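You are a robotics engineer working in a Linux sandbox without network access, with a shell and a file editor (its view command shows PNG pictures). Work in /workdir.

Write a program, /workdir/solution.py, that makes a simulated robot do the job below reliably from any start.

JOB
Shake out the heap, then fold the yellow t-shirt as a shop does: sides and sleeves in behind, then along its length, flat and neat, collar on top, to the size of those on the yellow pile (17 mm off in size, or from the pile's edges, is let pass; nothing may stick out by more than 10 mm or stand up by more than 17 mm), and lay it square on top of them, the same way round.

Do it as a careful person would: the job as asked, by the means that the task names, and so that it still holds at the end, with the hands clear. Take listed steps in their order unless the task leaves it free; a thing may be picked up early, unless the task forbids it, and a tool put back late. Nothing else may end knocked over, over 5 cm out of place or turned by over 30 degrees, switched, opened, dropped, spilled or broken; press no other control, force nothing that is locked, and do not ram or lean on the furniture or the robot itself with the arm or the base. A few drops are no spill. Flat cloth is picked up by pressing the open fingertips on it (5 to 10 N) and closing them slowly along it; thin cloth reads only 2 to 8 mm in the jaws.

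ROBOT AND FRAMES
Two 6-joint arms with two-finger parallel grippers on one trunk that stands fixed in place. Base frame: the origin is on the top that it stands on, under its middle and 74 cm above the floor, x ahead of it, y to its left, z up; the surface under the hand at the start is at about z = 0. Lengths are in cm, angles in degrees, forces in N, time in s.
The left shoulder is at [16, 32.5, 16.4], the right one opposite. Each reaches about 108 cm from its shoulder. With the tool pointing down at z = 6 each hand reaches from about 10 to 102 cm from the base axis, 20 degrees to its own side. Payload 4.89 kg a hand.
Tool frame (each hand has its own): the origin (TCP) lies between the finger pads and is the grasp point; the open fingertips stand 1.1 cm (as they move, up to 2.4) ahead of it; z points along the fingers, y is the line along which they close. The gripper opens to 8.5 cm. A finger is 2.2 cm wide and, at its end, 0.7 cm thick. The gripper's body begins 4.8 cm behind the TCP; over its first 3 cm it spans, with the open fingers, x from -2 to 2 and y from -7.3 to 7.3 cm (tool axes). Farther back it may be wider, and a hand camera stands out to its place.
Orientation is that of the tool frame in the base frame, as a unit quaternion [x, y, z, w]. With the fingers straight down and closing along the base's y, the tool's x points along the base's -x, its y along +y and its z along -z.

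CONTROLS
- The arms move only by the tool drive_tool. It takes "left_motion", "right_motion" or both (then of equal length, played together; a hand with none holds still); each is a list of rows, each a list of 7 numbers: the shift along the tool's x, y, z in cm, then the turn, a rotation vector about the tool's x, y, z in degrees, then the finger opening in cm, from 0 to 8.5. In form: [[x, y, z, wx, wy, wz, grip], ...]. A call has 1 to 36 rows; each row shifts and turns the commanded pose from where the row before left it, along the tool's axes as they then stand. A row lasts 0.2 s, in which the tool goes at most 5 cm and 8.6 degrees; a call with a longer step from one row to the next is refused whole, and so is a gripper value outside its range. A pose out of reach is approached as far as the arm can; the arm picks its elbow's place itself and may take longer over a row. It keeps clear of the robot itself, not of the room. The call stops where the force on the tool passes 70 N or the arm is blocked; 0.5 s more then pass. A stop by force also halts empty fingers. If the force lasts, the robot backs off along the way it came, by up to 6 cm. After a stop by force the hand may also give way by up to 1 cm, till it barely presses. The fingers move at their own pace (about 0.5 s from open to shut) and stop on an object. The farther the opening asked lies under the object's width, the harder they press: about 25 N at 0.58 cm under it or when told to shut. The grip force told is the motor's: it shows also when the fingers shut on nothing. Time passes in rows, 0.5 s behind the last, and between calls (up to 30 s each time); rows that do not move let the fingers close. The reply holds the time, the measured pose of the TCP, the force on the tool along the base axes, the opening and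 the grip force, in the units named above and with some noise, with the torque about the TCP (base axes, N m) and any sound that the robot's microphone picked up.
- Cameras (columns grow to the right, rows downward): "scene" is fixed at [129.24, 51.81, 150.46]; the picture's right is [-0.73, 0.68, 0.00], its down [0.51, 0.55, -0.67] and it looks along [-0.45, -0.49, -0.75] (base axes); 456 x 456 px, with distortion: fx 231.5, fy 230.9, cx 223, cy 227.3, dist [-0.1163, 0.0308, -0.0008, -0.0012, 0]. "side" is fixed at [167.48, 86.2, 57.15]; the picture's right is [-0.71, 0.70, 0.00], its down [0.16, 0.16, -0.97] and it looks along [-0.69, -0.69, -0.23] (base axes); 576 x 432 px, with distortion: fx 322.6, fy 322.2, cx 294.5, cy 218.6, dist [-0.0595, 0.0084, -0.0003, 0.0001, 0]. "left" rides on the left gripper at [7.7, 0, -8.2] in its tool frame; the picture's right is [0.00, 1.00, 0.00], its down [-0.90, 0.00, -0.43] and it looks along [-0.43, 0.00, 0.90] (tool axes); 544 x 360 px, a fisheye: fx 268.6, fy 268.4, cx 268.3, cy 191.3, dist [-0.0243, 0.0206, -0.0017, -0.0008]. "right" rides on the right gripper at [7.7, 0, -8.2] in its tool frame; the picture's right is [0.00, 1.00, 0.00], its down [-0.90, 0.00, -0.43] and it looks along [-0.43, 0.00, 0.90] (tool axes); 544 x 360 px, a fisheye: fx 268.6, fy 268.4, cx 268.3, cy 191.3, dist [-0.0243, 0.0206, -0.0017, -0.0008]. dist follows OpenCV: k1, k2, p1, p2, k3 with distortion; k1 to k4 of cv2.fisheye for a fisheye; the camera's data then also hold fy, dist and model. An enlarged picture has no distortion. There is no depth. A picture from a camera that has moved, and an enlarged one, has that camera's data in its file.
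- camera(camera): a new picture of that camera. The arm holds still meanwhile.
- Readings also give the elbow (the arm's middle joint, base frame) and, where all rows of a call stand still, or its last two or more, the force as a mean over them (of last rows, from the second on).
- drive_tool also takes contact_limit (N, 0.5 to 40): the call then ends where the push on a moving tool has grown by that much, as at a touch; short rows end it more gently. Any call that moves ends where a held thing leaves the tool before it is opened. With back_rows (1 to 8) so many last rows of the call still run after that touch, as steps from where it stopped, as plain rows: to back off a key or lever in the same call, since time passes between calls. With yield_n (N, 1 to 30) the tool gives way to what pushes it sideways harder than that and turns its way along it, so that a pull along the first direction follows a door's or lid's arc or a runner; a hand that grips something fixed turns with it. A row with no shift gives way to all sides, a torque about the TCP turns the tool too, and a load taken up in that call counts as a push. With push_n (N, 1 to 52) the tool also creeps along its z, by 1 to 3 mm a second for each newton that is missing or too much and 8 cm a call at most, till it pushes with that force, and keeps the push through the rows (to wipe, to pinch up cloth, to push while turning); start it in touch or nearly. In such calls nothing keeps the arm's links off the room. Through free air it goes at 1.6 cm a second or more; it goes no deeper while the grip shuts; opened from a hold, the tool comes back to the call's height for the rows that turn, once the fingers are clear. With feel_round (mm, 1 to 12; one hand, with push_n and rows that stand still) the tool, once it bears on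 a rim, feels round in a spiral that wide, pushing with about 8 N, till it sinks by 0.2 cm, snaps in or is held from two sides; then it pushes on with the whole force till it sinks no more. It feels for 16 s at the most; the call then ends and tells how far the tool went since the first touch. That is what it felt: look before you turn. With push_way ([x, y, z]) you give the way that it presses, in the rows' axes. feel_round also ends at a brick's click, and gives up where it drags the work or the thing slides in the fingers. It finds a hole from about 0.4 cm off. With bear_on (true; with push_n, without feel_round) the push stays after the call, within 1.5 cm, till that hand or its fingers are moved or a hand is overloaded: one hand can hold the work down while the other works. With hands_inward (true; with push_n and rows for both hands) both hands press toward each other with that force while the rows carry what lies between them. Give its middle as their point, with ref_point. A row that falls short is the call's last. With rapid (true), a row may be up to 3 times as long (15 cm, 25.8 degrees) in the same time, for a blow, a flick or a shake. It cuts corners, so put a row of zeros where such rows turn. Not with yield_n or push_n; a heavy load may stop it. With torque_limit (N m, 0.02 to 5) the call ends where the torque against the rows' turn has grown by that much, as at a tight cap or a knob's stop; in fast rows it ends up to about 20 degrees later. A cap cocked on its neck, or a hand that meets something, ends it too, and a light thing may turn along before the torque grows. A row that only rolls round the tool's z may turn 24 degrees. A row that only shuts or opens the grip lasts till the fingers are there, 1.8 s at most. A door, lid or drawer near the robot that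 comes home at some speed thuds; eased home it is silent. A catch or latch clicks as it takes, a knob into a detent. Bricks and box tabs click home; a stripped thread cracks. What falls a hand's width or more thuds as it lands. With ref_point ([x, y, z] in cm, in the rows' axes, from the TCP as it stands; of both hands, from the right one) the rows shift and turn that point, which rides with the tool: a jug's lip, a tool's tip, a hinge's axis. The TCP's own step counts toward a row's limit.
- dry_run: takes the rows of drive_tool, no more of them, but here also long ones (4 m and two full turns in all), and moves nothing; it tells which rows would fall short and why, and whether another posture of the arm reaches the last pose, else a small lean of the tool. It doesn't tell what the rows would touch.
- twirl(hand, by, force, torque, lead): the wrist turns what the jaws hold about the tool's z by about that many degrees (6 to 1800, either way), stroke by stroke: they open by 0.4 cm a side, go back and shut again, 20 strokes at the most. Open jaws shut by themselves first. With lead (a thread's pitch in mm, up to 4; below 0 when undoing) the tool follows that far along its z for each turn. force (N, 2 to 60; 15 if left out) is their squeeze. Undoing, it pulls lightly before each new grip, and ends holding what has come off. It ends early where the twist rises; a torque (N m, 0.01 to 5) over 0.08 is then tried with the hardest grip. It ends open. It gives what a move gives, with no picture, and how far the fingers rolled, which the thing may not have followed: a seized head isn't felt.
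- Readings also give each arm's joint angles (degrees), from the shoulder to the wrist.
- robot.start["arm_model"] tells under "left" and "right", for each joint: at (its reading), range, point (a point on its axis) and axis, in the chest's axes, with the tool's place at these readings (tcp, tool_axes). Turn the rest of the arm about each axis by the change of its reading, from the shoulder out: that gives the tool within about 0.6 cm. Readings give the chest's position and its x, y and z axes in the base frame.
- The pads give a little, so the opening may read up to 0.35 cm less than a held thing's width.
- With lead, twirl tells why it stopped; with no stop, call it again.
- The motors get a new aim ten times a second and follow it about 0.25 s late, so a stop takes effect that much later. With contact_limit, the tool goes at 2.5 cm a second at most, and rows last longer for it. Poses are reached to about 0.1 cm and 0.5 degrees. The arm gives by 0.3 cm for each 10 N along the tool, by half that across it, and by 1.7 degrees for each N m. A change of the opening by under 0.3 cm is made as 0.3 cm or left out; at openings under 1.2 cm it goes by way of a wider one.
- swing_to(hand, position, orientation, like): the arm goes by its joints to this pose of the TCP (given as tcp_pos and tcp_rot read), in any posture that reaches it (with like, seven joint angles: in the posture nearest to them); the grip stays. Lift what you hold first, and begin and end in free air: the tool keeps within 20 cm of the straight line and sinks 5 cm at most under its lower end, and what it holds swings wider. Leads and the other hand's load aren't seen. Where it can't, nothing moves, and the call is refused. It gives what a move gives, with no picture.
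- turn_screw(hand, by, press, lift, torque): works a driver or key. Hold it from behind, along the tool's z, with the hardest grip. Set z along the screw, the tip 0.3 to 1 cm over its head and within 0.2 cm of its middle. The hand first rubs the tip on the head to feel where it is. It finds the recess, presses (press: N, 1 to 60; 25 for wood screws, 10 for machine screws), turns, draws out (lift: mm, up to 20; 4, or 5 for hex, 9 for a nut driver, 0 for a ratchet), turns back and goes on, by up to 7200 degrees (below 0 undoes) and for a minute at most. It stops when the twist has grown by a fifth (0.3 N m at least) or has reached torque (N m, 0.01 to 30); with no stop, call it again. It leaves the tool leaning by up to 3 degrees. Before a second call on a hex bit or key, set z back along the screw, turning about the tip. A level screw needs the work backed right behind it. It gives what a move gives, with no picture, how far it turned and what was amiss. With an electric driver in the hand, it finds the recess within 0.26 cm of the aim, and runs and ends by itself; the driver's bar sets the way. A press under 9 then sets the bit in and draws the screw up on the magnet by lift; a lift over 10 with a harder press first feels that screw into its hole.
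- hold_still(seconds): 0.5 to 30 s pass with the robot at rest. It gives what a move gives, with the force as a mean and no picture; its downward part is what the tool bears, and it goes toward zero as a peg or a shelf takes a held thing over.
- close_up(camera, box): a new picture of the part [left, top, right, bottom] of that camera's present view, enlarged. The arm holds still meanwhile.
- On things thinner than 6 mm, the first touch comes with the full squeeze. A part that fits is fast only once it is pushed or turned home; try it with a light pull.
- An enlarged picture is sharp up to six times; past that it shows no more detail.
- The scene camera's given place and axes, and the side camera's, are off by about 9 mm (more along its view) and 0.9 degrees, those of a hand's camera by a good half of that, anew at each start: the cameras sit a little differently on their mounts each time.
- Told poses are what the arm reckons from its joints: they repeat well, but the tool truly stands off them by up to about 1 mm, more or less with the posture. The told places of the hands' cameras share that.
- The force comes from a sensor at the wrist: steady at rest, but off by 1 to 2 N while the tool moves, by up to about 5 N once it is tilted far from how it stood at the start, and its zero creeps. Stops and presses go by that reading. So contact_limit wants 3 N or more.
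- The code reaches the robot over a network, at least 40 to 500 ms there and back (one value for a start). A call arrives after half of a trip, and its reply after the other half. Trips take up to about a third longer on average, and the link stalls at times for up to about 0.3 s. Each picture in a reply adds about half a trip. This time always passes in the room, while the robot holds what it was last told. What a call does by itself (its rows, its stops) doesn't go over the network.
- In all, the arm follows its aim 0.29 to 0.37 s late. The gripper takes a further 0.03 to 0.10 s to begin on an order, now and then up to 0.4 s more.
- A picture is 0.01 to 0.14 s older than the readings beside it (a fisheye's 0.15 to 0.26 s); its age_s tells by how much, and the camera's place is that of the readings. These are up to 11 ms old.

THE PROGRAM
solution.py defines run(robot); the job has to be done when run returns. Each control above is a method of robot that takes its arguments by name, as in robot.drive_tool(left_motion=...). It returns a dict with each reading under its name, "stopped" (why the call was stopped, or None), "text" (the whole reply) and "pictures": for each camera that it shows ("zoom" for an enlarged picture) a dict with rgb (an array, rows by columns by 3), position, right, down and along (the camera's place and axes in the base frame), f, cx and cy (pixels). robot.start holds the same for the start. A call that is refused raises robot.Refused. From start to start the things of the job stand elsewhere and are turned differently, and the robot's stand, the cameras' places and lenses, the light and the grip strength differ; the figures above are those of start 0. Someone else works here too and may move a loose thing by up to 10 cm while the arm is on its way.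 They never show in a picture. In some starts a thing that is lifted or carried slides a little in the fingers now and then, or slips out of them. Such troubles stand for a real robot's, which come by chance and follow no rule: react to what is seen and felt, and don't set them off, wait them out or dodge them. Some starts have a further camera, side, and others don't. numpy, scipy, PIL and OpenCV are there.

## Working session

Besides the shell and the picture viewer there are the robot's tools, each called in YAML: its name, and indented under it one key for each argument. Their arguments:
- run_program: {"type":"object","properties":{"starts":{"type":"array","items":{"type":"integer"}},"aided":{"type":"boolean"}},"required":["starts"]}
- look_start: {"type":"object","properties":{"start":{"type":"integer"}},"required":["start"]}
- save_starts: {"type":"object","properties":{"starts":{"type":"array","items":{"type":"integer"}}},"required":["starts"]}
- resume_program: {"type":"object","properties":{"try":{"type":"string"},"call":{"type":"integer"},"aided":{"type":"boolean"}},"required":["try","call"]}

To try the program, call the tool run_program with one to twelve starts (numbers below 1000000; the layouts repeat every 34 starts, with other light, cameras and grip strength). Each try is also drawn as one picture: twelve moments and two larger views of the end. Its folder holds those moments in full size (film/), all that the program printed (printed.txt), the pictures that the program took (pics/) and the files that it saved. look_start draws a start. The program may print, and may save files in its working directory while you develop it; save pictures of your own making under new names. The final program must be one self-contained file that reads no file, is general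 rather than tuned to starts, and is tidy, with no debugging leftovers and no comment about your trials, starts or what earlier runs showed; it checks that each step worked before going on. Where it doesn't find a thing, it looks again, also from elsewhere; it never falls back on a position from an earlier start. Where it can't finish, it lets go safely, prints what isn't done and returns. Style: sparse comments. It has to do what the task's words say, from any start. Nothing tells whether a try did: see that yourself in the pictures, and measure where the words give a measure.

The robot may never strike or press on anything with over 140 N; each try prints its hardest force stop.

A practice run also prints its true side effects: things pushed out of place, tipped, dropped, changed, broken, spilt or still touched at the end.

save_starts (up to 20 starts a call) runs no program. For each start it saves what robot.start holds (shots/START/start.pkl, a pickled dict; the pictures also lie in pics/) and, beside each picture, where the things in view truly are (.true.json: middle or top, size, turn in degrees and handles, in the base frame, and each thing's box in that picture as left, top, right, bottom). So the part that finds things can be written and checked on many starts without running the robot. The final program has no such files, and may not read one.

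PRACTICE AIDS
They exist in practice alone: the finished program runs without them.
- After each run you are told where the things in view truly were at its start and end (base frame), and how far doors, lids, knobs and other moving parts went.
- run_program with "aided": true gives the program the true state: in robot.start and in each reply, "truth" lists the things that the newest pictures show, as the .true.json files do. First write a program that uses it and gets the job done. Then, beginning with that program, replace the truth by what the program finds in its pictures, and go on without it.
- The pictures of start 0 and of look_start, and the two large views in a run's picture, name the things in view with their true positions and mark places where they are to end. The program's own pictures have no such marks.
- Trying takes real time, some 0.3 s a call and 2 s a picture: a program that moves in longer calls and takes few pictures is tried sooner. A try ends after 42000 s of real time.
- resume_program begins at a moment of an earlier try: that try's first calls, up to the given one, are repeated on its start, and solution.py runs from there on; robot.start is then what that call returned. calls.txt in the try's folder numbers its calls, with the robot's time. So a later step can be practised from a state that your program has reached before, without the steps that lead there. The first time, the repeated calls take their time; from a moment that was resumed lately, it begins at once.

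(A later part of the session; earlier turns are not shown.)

```bash
cd /workdir; cat exp/v19.py; grep -h -E "TRUTH|^pat|patted|top covered" runs/019_start{69,78,86,70,84,89,81}/log.txt | cut -c1-170
```

```text
def attempt(self):
    self.done = 1
    shape, frame = self.draw_sleeves_out(*self.spread())
    self.done = 2
    box = self.fold_hem(self.fold_sides(shape, frame))
    self.done = 3
    self.stack(box)
    snap(self.rig, at(self.scene.pile.centre, 7), 17, "laid")
    self.flatten()
    truth_now(self.rig, "patted")
    top = self.see_top()
    snap(self.rig, at(self.scene.pile.centre, 7), 17, "end")
    keep("pilebox", vars(self.scene.pile))
    if not top.neat():
        raise Trouble("the shirt does not lie neatly on the pile")
    if time.time() - T0 < 7300:
        for spot in [(14.5, 6.0, 4.0), (7.0, 6.0, 3.5), (20.0, 4.5, 2.5)]:
            for plan in self.layout.patting(*spot):
                self.hands.pat(plan)
            truth_now(self.rig, "extra %s" % (spot,))
        self.see_top().neat()


Job.attempt = attempt
LIMIT[0] = 5600
TRUTH before pat (10.5, 4.5, 4.5) 8.3 [43.6, 32.6, 6.3] [[34.6, 44.3, 5.5], [30.7, 27.2, 5.9], [50.5, 22.2, 6.3], [55.2, 37.6, 6.7]] [31.8, 35.1, 5.1]
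pat (10.5, 4.5, 4.5) 0.0 [ True  True]
patted t=399.1 real=6045 l:[42.19, 37.19, 8.52] F[-0.4, 0.2, 2.2] w4.52 r:[40.04, 28.23, 8.44] F[0.6, 0.4, 0.9] w4.48 
TRUTH before pat (19.0, 6.6, 3.0) 8.4 [43.6, 32.6, 6.2] [[34.5, 44.4, 5.5], [30.7, 27.2, 5.9], [50.5, 22.2, 6.3], [55.2, 37.6, 6.6]] [31.8, 35.2, 5.1]
pat (19.0, 6.6, 3.0) 0.0 [ True  True]
patted t=405.4 real=6171 l:[50.92, 37.03, 8.45] F[0.6, 0.6, 1.2] w3.0 r:[47.83, 24.31, 8.42] F[0.7, 0.6, 1.6] w3.0 
TRUTH patted 8.0 [43.6, 32.6, 6.2] [[34.5, 44.3, 5.5], [30.7, 27.2, 5.9], [50.8, 22.0, 5.7], [55.3, 37.6, 6.3]] [31.8, 35.2, 5.1]
top covered 1.00 peak 2.54 jut 0.78 [19.3 23.9] print [-1.08 -0.21] [([44.7, 33.0], np.float64(35.4))]
patted t=422.4 real=6293 l:[46.37, 37.66, 8.34] F[0.4, 0.0, 1.8] w4.04 r:[43.53, 25.91, 8.47] F[0.4, 1.0, 1.0] w4.04 
TRUTH extra (14.5, 6.0, 4.0) 8.1 [43.6, 32.6, 6.1] [[34.5, 44.4, 5.5], [30.7, 27.2, 5.9], [50.8, 22.0, 5.7], [55.4, 37.6, 6.2]] [31.8, 35.2, 5.1]
patted t=429.7 real=6368 l:[39.09, 39.34, 8.46] F[0.4, 0.1, 2.5] w3.52 r:[36.3, 27.71, 8.34] F[-0.3, 0.4, 1.8] w3.52 
TRUTH extra (7.0, 6.0, 3.5) 8.1 [43.6, 32.6, 6.1] [[34.5, 44.4, 5.5], [31.0, 26.6, 5.5], [50.8, 22.0, 5.7], [55.4, 37.6, 6.2]] [31.7, 35.3, 5.1]
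patted t=436.2 real=6417 l:[51.44, 34.92, 8.45] F[0.7, -0.3, 2.3] w2.52 r:[49.26, 25.99, 8.47] F[0.2, 0.4, 1.3] w2.52 
TRUTH extra (20.0, 4.5, 2.5) 8.1 [43.6, 32.6, 6.1] [[34.5, 44.4, 5.5], [31.0, 26.6, 5.5], [50.8, 22.1, 5.5], [55.5, 37.6, 6.0]] [31.7, 35.3, 5.1]
top covered 0.97 peak 2.27 jut 0.83 [19.4 24. ] print [-1.08  0.35] [([44.8, 33.5], np.float64(35.0))]
TRUTH before pat (10.5, 4.5, 4.5) 8.5 [43.1, 31.6, 6.3] [[40.9, 45.4, 5.8], [28.7, 31.0, 5.9], [44.7, 19.3, 7.2], [55.8, 32.0, 5.9]] [33.8, 38.4, 5.1]
pat (10.5, 4.5, 4.5) 0.1 [ True  True]
patted t=408.5 real=6180 l:[44.76, 36.07, 8.25] F[0.7, -0.2, 6.1] w4.56 r:[38.6, 29.15, 8.2] F[0.0, -0.2, 4.0] w4.51 
TRUTH before pat (19.0, 6.6, 3.0) 8.0 [43.1, 31.6, 6.2] [[41.0, 45.4, 5.8], [28.7, 31.0, 6.0], [44.7, 19.3, 7.1], [55.9, 32.0, 5.9]] [33.8, 38.4, 5.1]
pat (19.0, 6.6, 3.0) 0.0 [ True  True]
patted t=414.7 real=6287 l:[52.42, 31.9, 8.16] F[0.2, 0.8, 6.0] w2.96 r:[43.66, 22.07, 8.31] F[0.0, -0.4, 4.9] w3.04 
TRUTH patted 8.0 [43.1, 31.5, 6.2] [[40.9, 45.4, 5.9], [28.7, 31.0, 6.0], [44.9, 19.0, 6.6], [56.0, 31.9, 5.3]] [33.8, 38.4, 5.1]
top covered 1.00 peak 3.05 jut 0.58 [19.7 23.2] print [-0.94 -0.77] [([44.8, 30.5], np.float64(38.9))]
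patted t=431.2 real=6372 l:[48.68, 34.48, 8.14] F[-0.3, 0.1, 4.3] w4.03 r:[40.64, 25.39, 8.3] F[0.5, -0.6, 4.4] w4.03 
TRUTH extra (14.5, 6.0, 4.0) 8.0 [43.1, 31.5, 6.2] [[41.0, 45.4, 5.9], [28.7, 31.0, 6.0], [44.9, 19.0, 6.7], [56.0, 31.9, 5.4]] [33.9, 38.4, 5.1]
patted t=437.5 real=6427 l:[43.02, 39.45, 8.19] F[0.3, 0.3, 6.2] w3.52 r:[34.98, 30.36, 8.25] F[0.7, -0.1, 5.4] w3.55 
TRUTH extra (7.0, 6.0, 3.5) 7.9 [43.1, 31.5, 6.1] [[40.9, 45.4, 5.9], [28.7, 31.0, 6.0], [44.9, 19.0, 6.7], [56.0, 32.3, 6.3]] [33.8, 38.4, 5.1]
patted t=444.0 real=6487 l:[51.82, 29.76, 8.25] F[0.1, -0.6, 6.6] w2.56 r:[45.77, 22.9, 8.29] F[0.7, -1.0, 5.1] w2.56 
TRUTH extra (20.0, 4.5, 2.5) 7.9 [43.1, 31.5, 6.1] [[40.8, 45.4, 5.9], [28.7, 31.0, 6.0], [45.0, 18.9, 6.6], [56.0, 32.3, 6.2]] [33.8, 38.4, 5.1]
top covered 1.00 peak 3.02 jut 0.45 [19.5 23.3] print [-0.68  0.05] [([45.5, 30.9], np.float64(37.4))]
TRUTH before pat (10.5, 4.5, 4.5) 8.5 [41.9, 35.5, 6.3] [[34.9, 47.7, 6.0], [27.9, 32.4, 5.0], [47.0, 23.7, 7.0], [54.3, 38.9, 7.5]] [30.7, 39.9, 4.9]
pat (10.5, 4.5, 4.5) 0.0 [ True  True]
patted t=393.5 real=5730 l:[42.87, 40.02, 8.46] F[-0.8, -0.2, 4.2] w4.52 r:[38.74, 31.82, 8.47] F[0.1, 0.7, 3.5] w4.52 
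TRUTH before pat (19.0, 6.6, 3.0) 8.2 [41.9, 35.5, 6.2] [[34.9, 47.7, 6.0], [27.9, 32.4, 4.9], [47.1, 23.7, 6.9], [54.3, 38.9, 7.5]] [30.7, 39.9, 5.0]
pat (19.0, 6.6, 3.0) 0.0 [ True  True]
patted t=400.5 real=5878 l:[51.34, 38.03, 8.37] F[0.6, 0.6, 2.0] w2.99 r:[45.39, 26.24, 8.43] F[0.3, 0.4, 3.0] w2.99 
TRUTH patted 8.1 [41.9, 35.5, 6.2] [[34.9, 47.7, 6.0], [27.9, 32.4, 5.0], [47.3, 23.6, 6.0], [54.6, 38.8, 6.7]] [30.7, 39.9, 4.9]
top covered 1.00 peak 2.62 jut 0.50 [19.1 23. ] print [-2.64 -0.88] [([42.8, 35.5], np.float64(34.0))]
patted t=420.8 real=6029 l:[47.01, 39.53, 8.34] F[0.0, 0.1, 1.6] w4.08 r:[41.69, 28.76, 8.37] F[0.5, 0.8, 3.3] w4.08 
TRUTH extra (14.5, 6.0, 4.0) 8.0 [41.9, 35.5, 6.2] [[34.9, 47.6, 6.0], [28.0, 32.2, 5.0], [47.3, 23.6, 6.0], [54.6, 38.8, 6.7]] [30.7, 39.8, 5.0]
patted t=427.8 real=6141 l:[40.39, 42.9, 8.4] F[-0.5, -0.4, 4.4] w3.57 r:[34.91, 32.09, 8.55] F[0.0, 0.5, 3.7] w3.57 
TRUTH extra (7.0, 6.0, 3.5) 8.0 [41.9, 35.4, 6.2] [[34.9, 47.6, 6.0], [27.9, 32.3, 5.0], [47.4, 23.6, 6.0], [54.6, 38.8, 6.7]] [30.7, 39.9, 5.0]
patted t=435.8 real=6269 l:[51.34, 35.79, 8.47] F[0.1, -0.3, 1.6] w2.45 r:[47.23, 27.61, 8.4] F[0.2, 0.5, 3.0] w2.45 
TRUTH extra (20.0, 4.5, 2.5) 8.0 [41.9, 35.4, 6.2] [[34.9, 47.6, 6.0], [27.9, 32.3, 5.0], [47.4, 23.5, 5.9], [54.7, 38.8, 6.6]] [30.7, 39.9, 5.0]
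top covered 1.00 peak 2.57 jut 0.42 [19.2 23. ] print [-2.45 -0.82] [([43.0, 35.4], np.float64(35.1))]
TRUTH before pat (10.5, 4.5, 4.5) 8.6 [31.6, -47.2, 6.4] [[43.2, -55.6, 5.2], [42.6, -38.3, 5.7], [21.9, -40.2, 7.2], [22.2, -55.7, 7.2]] [43.4, -47.2, 5.1]
pat (10.5, 4.5, 4.5) 1.3 [ True  True]
patted t=362.5 real=5751 l:[33.78, -42.08, 8.25] F[-0.2, -2.3, 4.0] w4.53 r:[34.0, -51.45, 8.26] F[-0.5, 0.4, 2.9] w4.53 
TRUTH before pat (19.0, 6.6, 3.0) 8.5 [31.6, -47.2, 6.2] [[43.2, -55.7, 5.3], [42.6, -38.3, 5.6], [21.8, -40.2, 7.1], [22.1, -55.7, 7.1]] [43.4, -47.2, 5.1]
pat (19.0, 6.6, 3.0) 1.0 [False  True]
patted t=373.3 real=5912 l:[42.03, 42.02, 30.31] F[1.1, -1.4, -0.6] w8.52 r:[25.46, -53.74, 8.27] F[-0.1, 0.3, 4.8] w3.03 
pat (19.0, 6.6, 3.0) 1.2 [False  True]
patted t=387.6 real=6022 l:[42.04, 42.01, 30.41] F[0.5, -0.9, 0.0] w8.52 r:[25.37, -40.62, 8.25] F[-0.4, 0.5, 3.4] w3.03 
TRUTH patted 8.2 [31.5, -47.2, 6.2] [[43.2, -55.7, 5.3], [42.6, -38.3, 5.6], [21.6, -40.1, 6.7], [21.8, -55.8, 6.1]] [43.4, -47.2, 5.1]
top covered 1.00 peak 2.84 jut 0.60 [18.8 23.1] print [-1.39  0.78] [([30.7, -49.1], np.float64(33.1))]
patted t=411.3 real=6169 l:[42.04, 42.02, 30.41] F[0.4, -0.6, -0.2] w8.52 r:[30.11, -53.09, 8.26] F[0.5, -0.4, 3.2] w3.99 
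patted t=421.9 real=6299 l:[29.86, -40.8, 8.33] F[0.0, -1.2, 4.4] w3.93 r:[42.04, -41.93, 30.43] F[0.8, -0.3, 0.1] w8.31 
TRUTH extra (14.5, 6.0, 4.0) 8.3 [31.5, -47.2, 6.2] [[43.2, -55.7, 5.3], [42.6, -38.3, 5.7], [21.5, -40.1, 6.7], [21.8, -55.8, 6.1]] [43.5, -47.2, 5.1]
patted t=431.9 real=6424 l:[37.31, -40.85, 8.22] F[0.0, -0.5, 3.7] w3.36 r:[37.52, -52.92, 8.25] F[0.6, 0.7, 3.5] w3.48 
TRUTH extra (7.0, 6.0, 3.5) 8.2 [31.6, -47.2, 6.2] [[43.3, -55.7, 5.3], [42.6, -38.3, 5.7], [21.5, -40.0, 6.6], [21.8, -55.8, 6.2]] [43.5, -47.1, 5.1]
patted t=445.7 real=6499 l:[42.07, 41.96, 30.39] F[0.6, -0.7, -0.7] w8.52 r:[24.55, -51.73, 8.37] F[-0.3, -0.7, 5.3] w2.49 
patted t=452.3 real=6559 l:[42.09, 41.96, 30.34] F[0.0, -0.5, -0.3] w8.52 r:[24.6, -42.69, 8.3] F[-0.8, 0.1, 7.2] w2.49 
TRUTH extra (20.0, 4.5, 2.5) 8.1 [31.5, -47.2, 6.1] [[43.3, -55.7, 5.3], [42.6, -38.3, 5.7], [21.3, -40.0, 6.1], [21.8, -55.9, 6.0]] [43.5, -47.1, 5.1]
top covered 1.00 peak 3.12 jut 0.60 [19.  23.3] print [-1.33  0.63] [([30.7, -49.0], np.float64(29.7))]
TRUTH before pat (10.5, 4.5, 4.5) 8.8 [36.1, -49.6, 6.4] [[49.7, -44.8, 5.6], [30.5, -38.6, 7.0], [24.1, -53.9, 7.8], [43.5, -61.4, 5.1]] [47.7, -52.5, 5.1]
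pat (10.5, 4.5, 4.5) 0.4 [ True  True]
patted t=362.0 real=5834 l:[39.2, -45.26, 8.31] F[-0.3, -0.1, 3.5] w4.48 r:[35.96, -54.09, 8.28] F[-0.1, 1.2, 4.3] w4.52 
TRUTH before pat (19.0, 6.6, 3.0) 8.3 [36.1, -49.6, 6.3] [[49.7, -44.8, 5.7], [30.7, -38.4, 7.9], [24.0, -53.9, 7.6], [43.5, -61.4, 5.1]] [47.7, -52.5, 5.1]
pat (19.0, 6.6, 3.0) 0.8 [False  True]
patted t=375.5 real=5989 l:[42.08, 41.95, 30.34] F[-0.3, 0.8, -0.2] w8.48 r:[27.17, -53.15, 8.27] F[-1.4, 0.1, 2.7] w3.0 
pat (19.0, 6.6, 3.0) 0.2 [False  True]
patted t=388.4 real=6107 l:[42.05, 42.02, 30.4] F[-0.8, 0.0, -0.9] w8.48 r:[31.74, -40.75, 8.28] F[0.9, 1.2, 3.7] w3.0 
TRUTH patted 8.3 [36.1, -49.6, 6.2] [[49.7, -44.8, 5.7], [30.4, -38.2, 6.8], [23.6, -54.0, 6.5], [43.5, -61.4, 5.1]] [47.7, -52.5, 5.1]
top covered 1.00 peak 3.26 jut 1.23 [18.6 23.6] print [-2.25 -0.22] [([35.0, -50.2], np.float64(39.0))]
patted t=410.3 real=6283 l:[35.84, -42.74, 8.3] F[0.4, -0.2, 3.1] w3.92 r:[31.71, -54.16, 8.25] F[-1.0, 0.2, 3.0] w3.92 
TRUTH extra (14.5, 6.0, 4.0) 8.2 [36.1, -49.6, 6.2] [[49.7, -44.8, 5.7], [30.3, -38.2, 6.8], [23.5, -54.0, 6.4], [43.4, -61.4, 5.1]] [47.7, -52.5, 5.1]
patted t=417.1 real=6392 l:[43.01, -44.94, 8.35] F[-0.1, -1.2, 4.2] w3.52 r:[38.75, -56.79, 8.3] F[0.0, 1.2, 3.2] w3.52 
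TRUTH extra (7.0, 6.0, 3.5) 8.1 [36.1, -49.6, 6.2] [[49.8, -44.8, 5.6], [30.3, -38.2, 6.8], [23.5, -54.0, 6.4], [43.5, -61.4, 5.1]] [47.8, -52.6, 5.1]
patted t=430.6 real=6474 l:[42.06, 41.93, 30.4] F[-0.2, 0.2, -0.4] w8.52 r:[26.95, -50.86, 8.26] F[-0.8, 0.4, 3.5] w2.52 
patted t=443.4 real=6537 l:[42.03, 42.04, 30.38] F[-0.6, 0.6, -0.2] w8.52 r:[30.12, -42.37, 8.2] F[-1.5, 0.8, 3.9] w2.52 
TRUTH extra (20.0, 4.5, 2.5) 8.1 [36.1, -49.6, 6.2] [[49.8, -44.8, 5.6], [30.2, -38.2, 6.8], [23.5, -54.0, 6.3], [43.5, -61.4, 5.1]] [47.8, -52.6, 5.1]
top covered 1.00 peak 3.12 jut 1.30 [18.6 24.1] print [-1.69 -0.54] [([34.5, -49.8], np.float64(32.0))]
TRUTH before pat (10.5, 4.5, 4.5) 8.6 [40.8, -46.9, 6.4] [[54.4, -50.9, 5.6], [47.0, -35.2, 6.0], [29.7, -42.8, 6.7], [34.9, -57.9, 6.8]] [52.0, -43.3, 5.1]
pat (10.5, 4.5, 4.5) 0.1 [ True  True]
patted t=367.2 real=5727 l:[41.64, -42.07, 8.29] F[0.4, -0.6, 3.3] w4.51 r:[44.86, -50.8, 8.26] F[1.2, -0.2, 4.0] w4.51 
TRUTH before pat (19.0, 6.6, 3.0) 8.4 [40.8, -47.0, 6.2] [[54.5, -50.8, 5.6], [47.0, -35.1, 6.2], [29.7, -42.8, 6.7], [34.8, -58.0, 6.6]] [52.1, -43.2, 5.1]
pat (19.0, 6.6, 3.0) 0.0 [False  True]
patted t=378.0 real=5867 l:[42.06, 41.97, 30.41] F[0.4, 0.0, 0.2] w8.5 r:[37.54, -55.53, 8.25] F[-0.9, 0.5, 5.5] w3.01 
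pat (19.0, 6.6, 3.0) 0.0 [False  True]
patted t=388.4 real=5985 l:[41.99, 42.06, 30.4] F[0.6, -0.3, 0.2] w8.5 r:[33.04, -43.12, 8.29] F[-0.1, 1.2, 7.1] w3.04 
TRUTH patted 8.0 [40.8, -47.0, 6.2] [[54.5, -50.9, 5.6], [47.0, -35.1, 6.2], [29.1, -43.0, 6.1], [34.5, -58.1, 6.0]] [52.1, -43.2, 5.1]
top covered 1.00 peak 2.96 jut 0.51 [19.1 23. ] print [-0.36 -0.26] [([39.7, -48.9], np.float64(36.5))]
patted t=408.1 real=6123 l:[37.41, -42.08, 8.31] F[-0.1, -0.1, 3.0] w3.95 r:[41.5, -53.48, 8.22] F[0.5, 0.0, 3.1] w3.92 
TRUTH extra (14.5, 6.0, 4.0) 7.9 [40.8, -47.0, 6.2] [[54.5, -50.9, 5.7], [47.0, -35.1, 6.2], [29.1, -43.0, 6.1], [34.5, -58.2, 6.0]] [52.1, -43.2, 5.1]
patted t=414.4 real=6247 l:[44.42, -39.52, 8.26] F[0.4, 0.1, 2.9] w3.53 r:[48.64, -50.94, 8.23] F[0.1, 0.6, 4.5] w3.46 
TRUTH extra (7.0, 6.0, 3.5) 8.0 [40.8, -47.0, 6.1] [[54.6, -50.9, 5.7], [47.3, -35.3, 6.2], [29.1, -42.9, 6.1], [34.5, -58.2, 6.0]] [52.5, -43.2, 5.1]
patted t=425.0 real=6356 l:[42.18, 42.0, 30.41] F[0.1, -0.1, 0.2] w8.5 r:[35.82, -53.93, 8.29] F[-1.5, 0.5, 4.9] w2.52 
patted t=435.2 real=6439 l:[42.04, 41.97, 30.41] F[0.3, 0.0, 0.1] w8.5 r:[32.81, -45.49, 8.27] F[0.2, -0.5, 5.3] w2.52 
TRUTH extra (20.0, 4.5, 2.5) 8.0 [40.8, -47.0, 6.1] [[54.6, -50.9, 5.7], [47.3, -35.3, 6.2], [29.0, -42.9, 5.8], [34.4, -58.2, 5.7]] [52.5, -43.2, 5.1]
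top covered 1.00 peak 2.97 jut 0.76 [19.  23.9] print [-0.37 -0.41] [([39.6, -48.8], np.float64(37.2))]
TRUTH before pat (10.5, 4.5, 4.5) 8.3 [35.7, 37.1, 6.3] [[22.7, 42.4, 6.6], [33.3, 24.7, 7.0], [48.3, 33.5, 6.7], [39.4, 50.8, 5.7]] [28.9, 47.3, 5.1]
pat (10.5, 4.5, 4.5) 0.3 [ True False]
patted t=402.8 real=5870 l:[38.13, 40.92, 8.09] F[-0.1, 1.5, 2.7] w4.56 r:[41.97, -41.96, 30.41] F[0.1, 0.3, 0.3] w8.51 
pat (10.5, 4.5, 4.5) 0.8 [ True False]
patted t=411.5 real=5973 l:[30.52, 36.29, 8.11] F[-0.6, 1.1, 5.4] w4.56 r:[41.99, -42.04, 30.38] F[0.2, 0.1, 0.2] w8.51 
TRUTH before pat (19.0, 6.6, 3.0) 8.1 [35.7, 37.1, 6.2] [[22.8, 42.4, 6.7], [32.6, 24.8, 6.4], [48.3, 33.4, 6.7], [39.4, 50.8, 5.8]] [28.9, 47.3, 5.1]
pat (19.0, 6.6, 3.0) 0.3 [ True  True]
patted t=426.5 real=6136 l:[44.59, 34.92, 8.26] F[0.2, 0.9, 7.0] w3.08 r:[33.25, 28.0, 8.25] F[-0.2, 0.4, 7.1] w3.04 
TRUTH patted 8.1 [35.7, 37.1, 6.2] [[22.8, 42.4, 6.6], [33.3, 24.3, 6.5], [48.4, 33.1, 6.1], [39.4, 50.7, 5.8]] [28.9, 47.2, 5.1]
top covered 1.00 peak 2.94 jut 1.64 [20.6 23.8] print [-0.6  -1.04] [([36.6, 35.2], np.float64(36.9))]
patted t=449.6 real=6300 l:[41.59, 38.41, 8.11] F[-0.1, 0.7, 7.5] w4.01 r:[42.02, -41.97, 30.42] F[-0.3, 0.4, 0.2] w8.51 
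patted t=456.6 real=6364 l:[31.37, 32.05, 8.15] F[-1.1, 1.0, 5.7] w4.01 r:[42.04, -41.97, 30.4] F[0.0, -0.1, -0.1] w8.51 
TRUTH extra (14.5, 6.0, 4.0) 8.0 [35.7, 37.1, 6.1] [[22.7, 42.4, 6.6], [33.3, 24.3, 6.5], [48.5, 33.0, 6.1], [39.3, 50.7, 5.8]] [28.9, 47.2, 5.1]
patted t=464.5 real=6424 l:[37.66, 44.75, 8.14] F[-1.1, 0.4, 7.1] w3.48 r:[42.04, -41.96, 30.39] F[-0.1, 0.1, 0.4] w8.51 
patted t=476.2 real=6490 l:[42.04, 41.95, 30.46] F[-0.2, 0.7, 0.2] w8.51 r:[27.39, 38.46, 8.27] F[-0.7, 0.1, 5.8] w3.48 
TRUTH extra (7.0, 6.0, 3.5) 8.0 [35.7, 37.1, 6.1] [[22.5, 41.7, 6.2], [33.4, 24.3, 6.5], [48.5, 33.0, 6.1], [39.3, 50.8, 5.7]] [28.8, 47.4, 5.1]
patted t=492.3 real=6586 l:[43.29, 32.97, 8.27] F[-1.1, 0.3, 8.1] w2.56 r:[35.32, 28.07, 8.3] F[-0.1, 0.3, 7.0] w2.49 
TRUTH extra (20.0, 4.5, 2.5) 7.9 [35.7, 37.1, 6.1] [[22.5, 41.7, 6.2], [33.4, 24.2, 6.5], [48.5, 33.0, 6.0], [39.3, 50.8, 5.8]] [28.8, 47.4, 5.1]
top covered 1.00 peak 2.74 jut 1.79 [20.7 24.1] print [-0.36 -0.99] [([36.8, 35.1], np.float64(37.4))]
```

```bash
cd /workdir; ls; ls src old; wc -l src/*.py solution.py; cmp solution.py old/solution020.py && echo same; cat tools/tidy.sh
```

```text
__pycache__
exp
old
pics
runs
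shots
solution.py
src
start0
tools
view
old:
j_work_014b.py
solution019.py
solution020.py
src012
src013
src014
src015
src016
src016b
src017
src017a
src017b
src018
src019
src020
src020pre

src:
a_head.py
b_kin.py
c_rig.py
d_view.py
dev.py
e_hands.py
f_scene.py
g_paths.py
h_places.py
i_eyes.py
j_hands.py
k_job.py
    48 src/a_head.py
    82 src/b_kin.py
   182 src/c_rig.py
   179 src/d_view.py
    45 src/dev.py
   191 src/e_hands.py
   141 src/f_scene.py
   163 src/g_paths.py
   299 src/h_places.py
   291 src/i_eyes.py
   172 src/j_hands.py
   357 src/k_job.py
  2050 solution.py
  4200 total
same
#!/bin/bash
cd /workdir; cat $(ls src/[a-y]_*.py) | grep -v '# dev$' > ${1:-solution.py}
```

```bash
cd /workdir; cat src/a_head.py src/f_scene.py
```

```text
"""Shakes out a heaped t-shirt, folds it as a shop does and lays it on the pile. Lengths are in cm."""
import itertools
import math

import cv2
import numpy as np
from scipy import ndimage
from scipy.optimize import least_squares
from scipy.spatial import cKDTree
from scipy.spatial.transform import Rotation

HANDS = ("left", "right")
UP = np.array([0.0, 0.0, 1.0])


def unit(v):
    v = np.asarray(v, float)
    return v / np.maximum(np.linalg.norm(v, axis=-1, keepdims=True), 1e-9)


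def dist(a, b):
    return float(np.linalg.norm(np.asarray(a, float) - b))


def heading(deg):
    return np.array([math.cos(math.radians(deg)), math.sin(math.radians(deg))])


def bearing(v):
    return math.degrees(math.atan2(v[1], v[0]))


def wrap(deg):
    return (deg + 180.0) % 360.0 - 180.0


def perp(v):
    return np.array([-v[1], v[0]])


def at(xy, z):
    return np.array([xy[0], xy[1], z], float)


def tool(yaw, lean=(0.0, 0.0)):
    """Fingers down, the camera looking along yaw; lean (degrees along x, y) tips the wrist that way."""
    upright = Rotation.from_euler("z", yaw, degrees=True).as_matrix() @ np.diag([-1.0, 1.0, -1.0])
    return Rotation.from_rotvec([-lean[1], lean[0], 0.0], degrees=True).as_matrix() @ upright


# ---------------------------------------------------------------- the table and what lies on it

MAP = Grid((15, 0), 100, 0.5)


def find_table(views):
    """The corners of the rectangle whose edges all views agree on."""
    total, count = np.zeros((2, MAP.size, MAP.size), np.float32), np.zeros((MAP.size, MAP.size), np.float32)
    for view in views:
        rgb, seen = view.flat(MAP)
        slopes = np.array(np.gradient(MAP.blur(grey(rgb), 0.5))[::-1])
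        total += seen * slopes / (np.hypot(*slopes) + 0.015)
        count += seen
    edge, known = total / np.maximum(count, 2), count > 0
    ticks, best = np.arange(-120, 120, 0.5), (-np.inf, None)

    def evidence(angle):
        axes = np.array([heading(angle), heading(angle + 90)])
        turned = np.stack(np.meshgrid(ticks, ticks, indexing="ij"), -1) @ axes
        cells = MAP.cells(turned).astype(np.float32)
        x, y, seen = (cv2.remap(layer, cells, None, cv2.INTER_LINEAR) for layer in (*edge, known.astype(np.float32)))
        return axes, [np.abs(x * axes[0, 0] + y * axes[0, 1]), np.abs(x * axes[1, 0] + y * axes[1, 1]).T], [seen, seen.T]

    angles = np.arange(0, 90, 0.5)
    sharpness = [sum(np.sort((layer ** 2).sum(1))[-6:].sum() for layer in evidence(a)[1]) for a in angles]
    axes, layers, seen = evidence(angles[np.argmax(sharpness)])
    lines = []
    for layer in layers:
        profile = (layer ** 2).sum(1)
        peaks = np.flatnonzero(profile == ndimage.maximum_filter1d(profile, 7))
        peaks = peaks[np.argsort(-profile[peaks])]
        lines += [peaks[ticks[peaks] < -2][:6], peaks[ticks[peaks] > 2][:6]]
    sums = [np.cumsum(ndimage.maximum_filter1d(layer, 3, axis=0) - 0.3 * s, axis=1) for layer, s in zip(layers, seen)]
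    for a, b, c, d in itertools.product(*lines):
        score = (sums[0][[a, b], d] - sums[0][[a, b], c]).sum() + (sums[1][[c, d], b] - sums[1][[c, d], a]).sum()
        score -= 0.3 * (b - a + d - c)
        if score > best[0] and min(b - a, d - c) > 100:
            best = (score, ticks[[[a, c], [b, c], [b, d], [a, d]]] @ axes)
    log("table", best[0], best[1].round().tolist())  # dev
    if best[0] < 0:
        raise Trouble("the table's edges were not found")
    return best[1]


def colours(rgb, table):
    """What is yellow and what is red in a picture, told against the bare table in that picture."""
    if table.sum() < 100:
        return np.zeros((2, *table.shape), bool)
    red, green, blue = np.moveaxis(np.log(cv2.GaussianBlur(rgb, (0, 0), 0.8).astype(np.float32) + 8), -1, 0)
    yellow, red = green - blue - 0.8 * (red - green), red - green - 0.3 * (green - blue)
    bare = table & (yellow < np.percentile(yellow[table], 15) + 0.12)
    yellow, red = yellow - np.median(yellow[bare]), red - np.median(red[bare])
    strong = yellow[table & (yellow > 0.16)]
    return yellow > max(0.12, 0.45 * np.median(strong) if len(strong) > 100 else 0.16), red > 0.11


def votes(masks, seen):
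    """For each cell, the share of the views seeing it that put it in the mask."""
    return np.sum(np.array(masks) & seen, axis=0) / np.maximum(np.sum(seen, axis=0), 1)


def hull(points):
    return cv2.convexHull(np.asarray(points, np.float32))[:, 0].astype(float)


def find_things(views, table):
    """The footprints of the yellow things and of all others."""
    yellow, busy, seen = [], [], []
    for view in views:
        rgb, clear = view.flat(MAP, 2.0)
        clear &= MAP.grow(table, -2)
        yellow.append(ndimage.binary_fill_holes(MAP.close(colours(rgb, clear)[0], 1.5)))
        sharp = np.hypot(*np.gradient(grey(rgb))) > 0.06
        busy.append(MAP.blur(sharp & clear, 2.0) > 0.12 * MAP.blur(clear, 2.0))
        seen.append(clear)
    yellow = [MAP.fill(hull(MAP.outline(piece))) for piece in MAP.pieces(MAP.close(votes(yellow, seen) > 0.6, -1), 60)]
    busy = votes(busy, seen) > 0.8
    for piece in yellow:
        busy &= ~MAP.grow(piece, 6)
    others = MAP.pieces(MAP.close(MAP.close(busy, 2), -3), 50)
    return yellow, [MAP.fill(hull(MAP.outline(piece))) for piece in others]


class Frame:
    """Shirt coordinates laid on the table: u runs from the collar to the hem, v across."""

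    def __init__(self, origin, angle):
        self.origin, self.angle = np.asarray(origin, float), angle
        self.axes = np.array([heading(angle), heading(angle + 90)])

    def xy(self, uv):
        return self.origin + np.asarray(uv, float) @ self.axes

    def uv(self, xy):
        return (np.asarray(xy, float) - self.origin) @ self.axes.T


class Box(Frame):
    """A folded shirt's rectangle, with the origin in the middle of its collar end."""

    def __init__(self, centre, angle, length, width, top=0.0):
        super().__init__(centre - length / 2 * heading(angle), angle)
        self.centre, self.length, self.width, self.top = centre, length, width, top

    def narrowed(self, by):
        return Box(self.centre, self.angle, self.length, self.width - by, self.top)

    def outside(self, xy):
        """How far these spots lie beyond its edges."""
        return (np.abs((xy - self.centre) @ self.axes.T) - [self.length / 2, self.width / 2]).max(-1)

    def corners(self, margin=0.0):
        signs = np.array([(1, 1), (-1, 1), (-1, -1), (1, -1)])
        return self.centre + signs * [self.length / 2 + margin, self.width / 2 + margin] @ self.axes


class Scene:
    """The table and what has to be left alone on it."""

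    def __init__(self, rig, table, others, pile):
        self.table, self.others = table, others
        self.feet = [(arm.base[:2], 8.5) for arm in rig.arms] + [(np.zeros(2), 6.0)]
        self.set_pile(pile)

    def set_pile(self, pile):
        self.pile = pile
        things = [(mask, 10.0) for mask in self.others] + [(MAP.fill(pile.corners(1.5)), pile.top)]
        free = self.table.copy()
        self.height = np.zeros(free.shape, np.float32)
        for mask, top in things:
            free &= ~mask
            self.height = np.maximum(self.height, np.clip(top + 1.5 * (MAP.depth(mask) + 1.5), 0, top))
        for centre, radius in self.feet:
            free &= np.linalg.norm(MAP.points()[..., :2] - centre, axis=-1) > radius
        self.free, self.apart = MAP.depth(free), MAP.depth(free | ~self.table)

    def headroom(self, links):
        ends, bulk = links[..., 4:10, :, :], LINK_RADII[4:10] + [4, 1, 1, 0, 0, 0]
        return (ends[..., 2] - bulk[:, None] - MAP.sample(self.height, ends[..., :2])).min((-1, -2))
```

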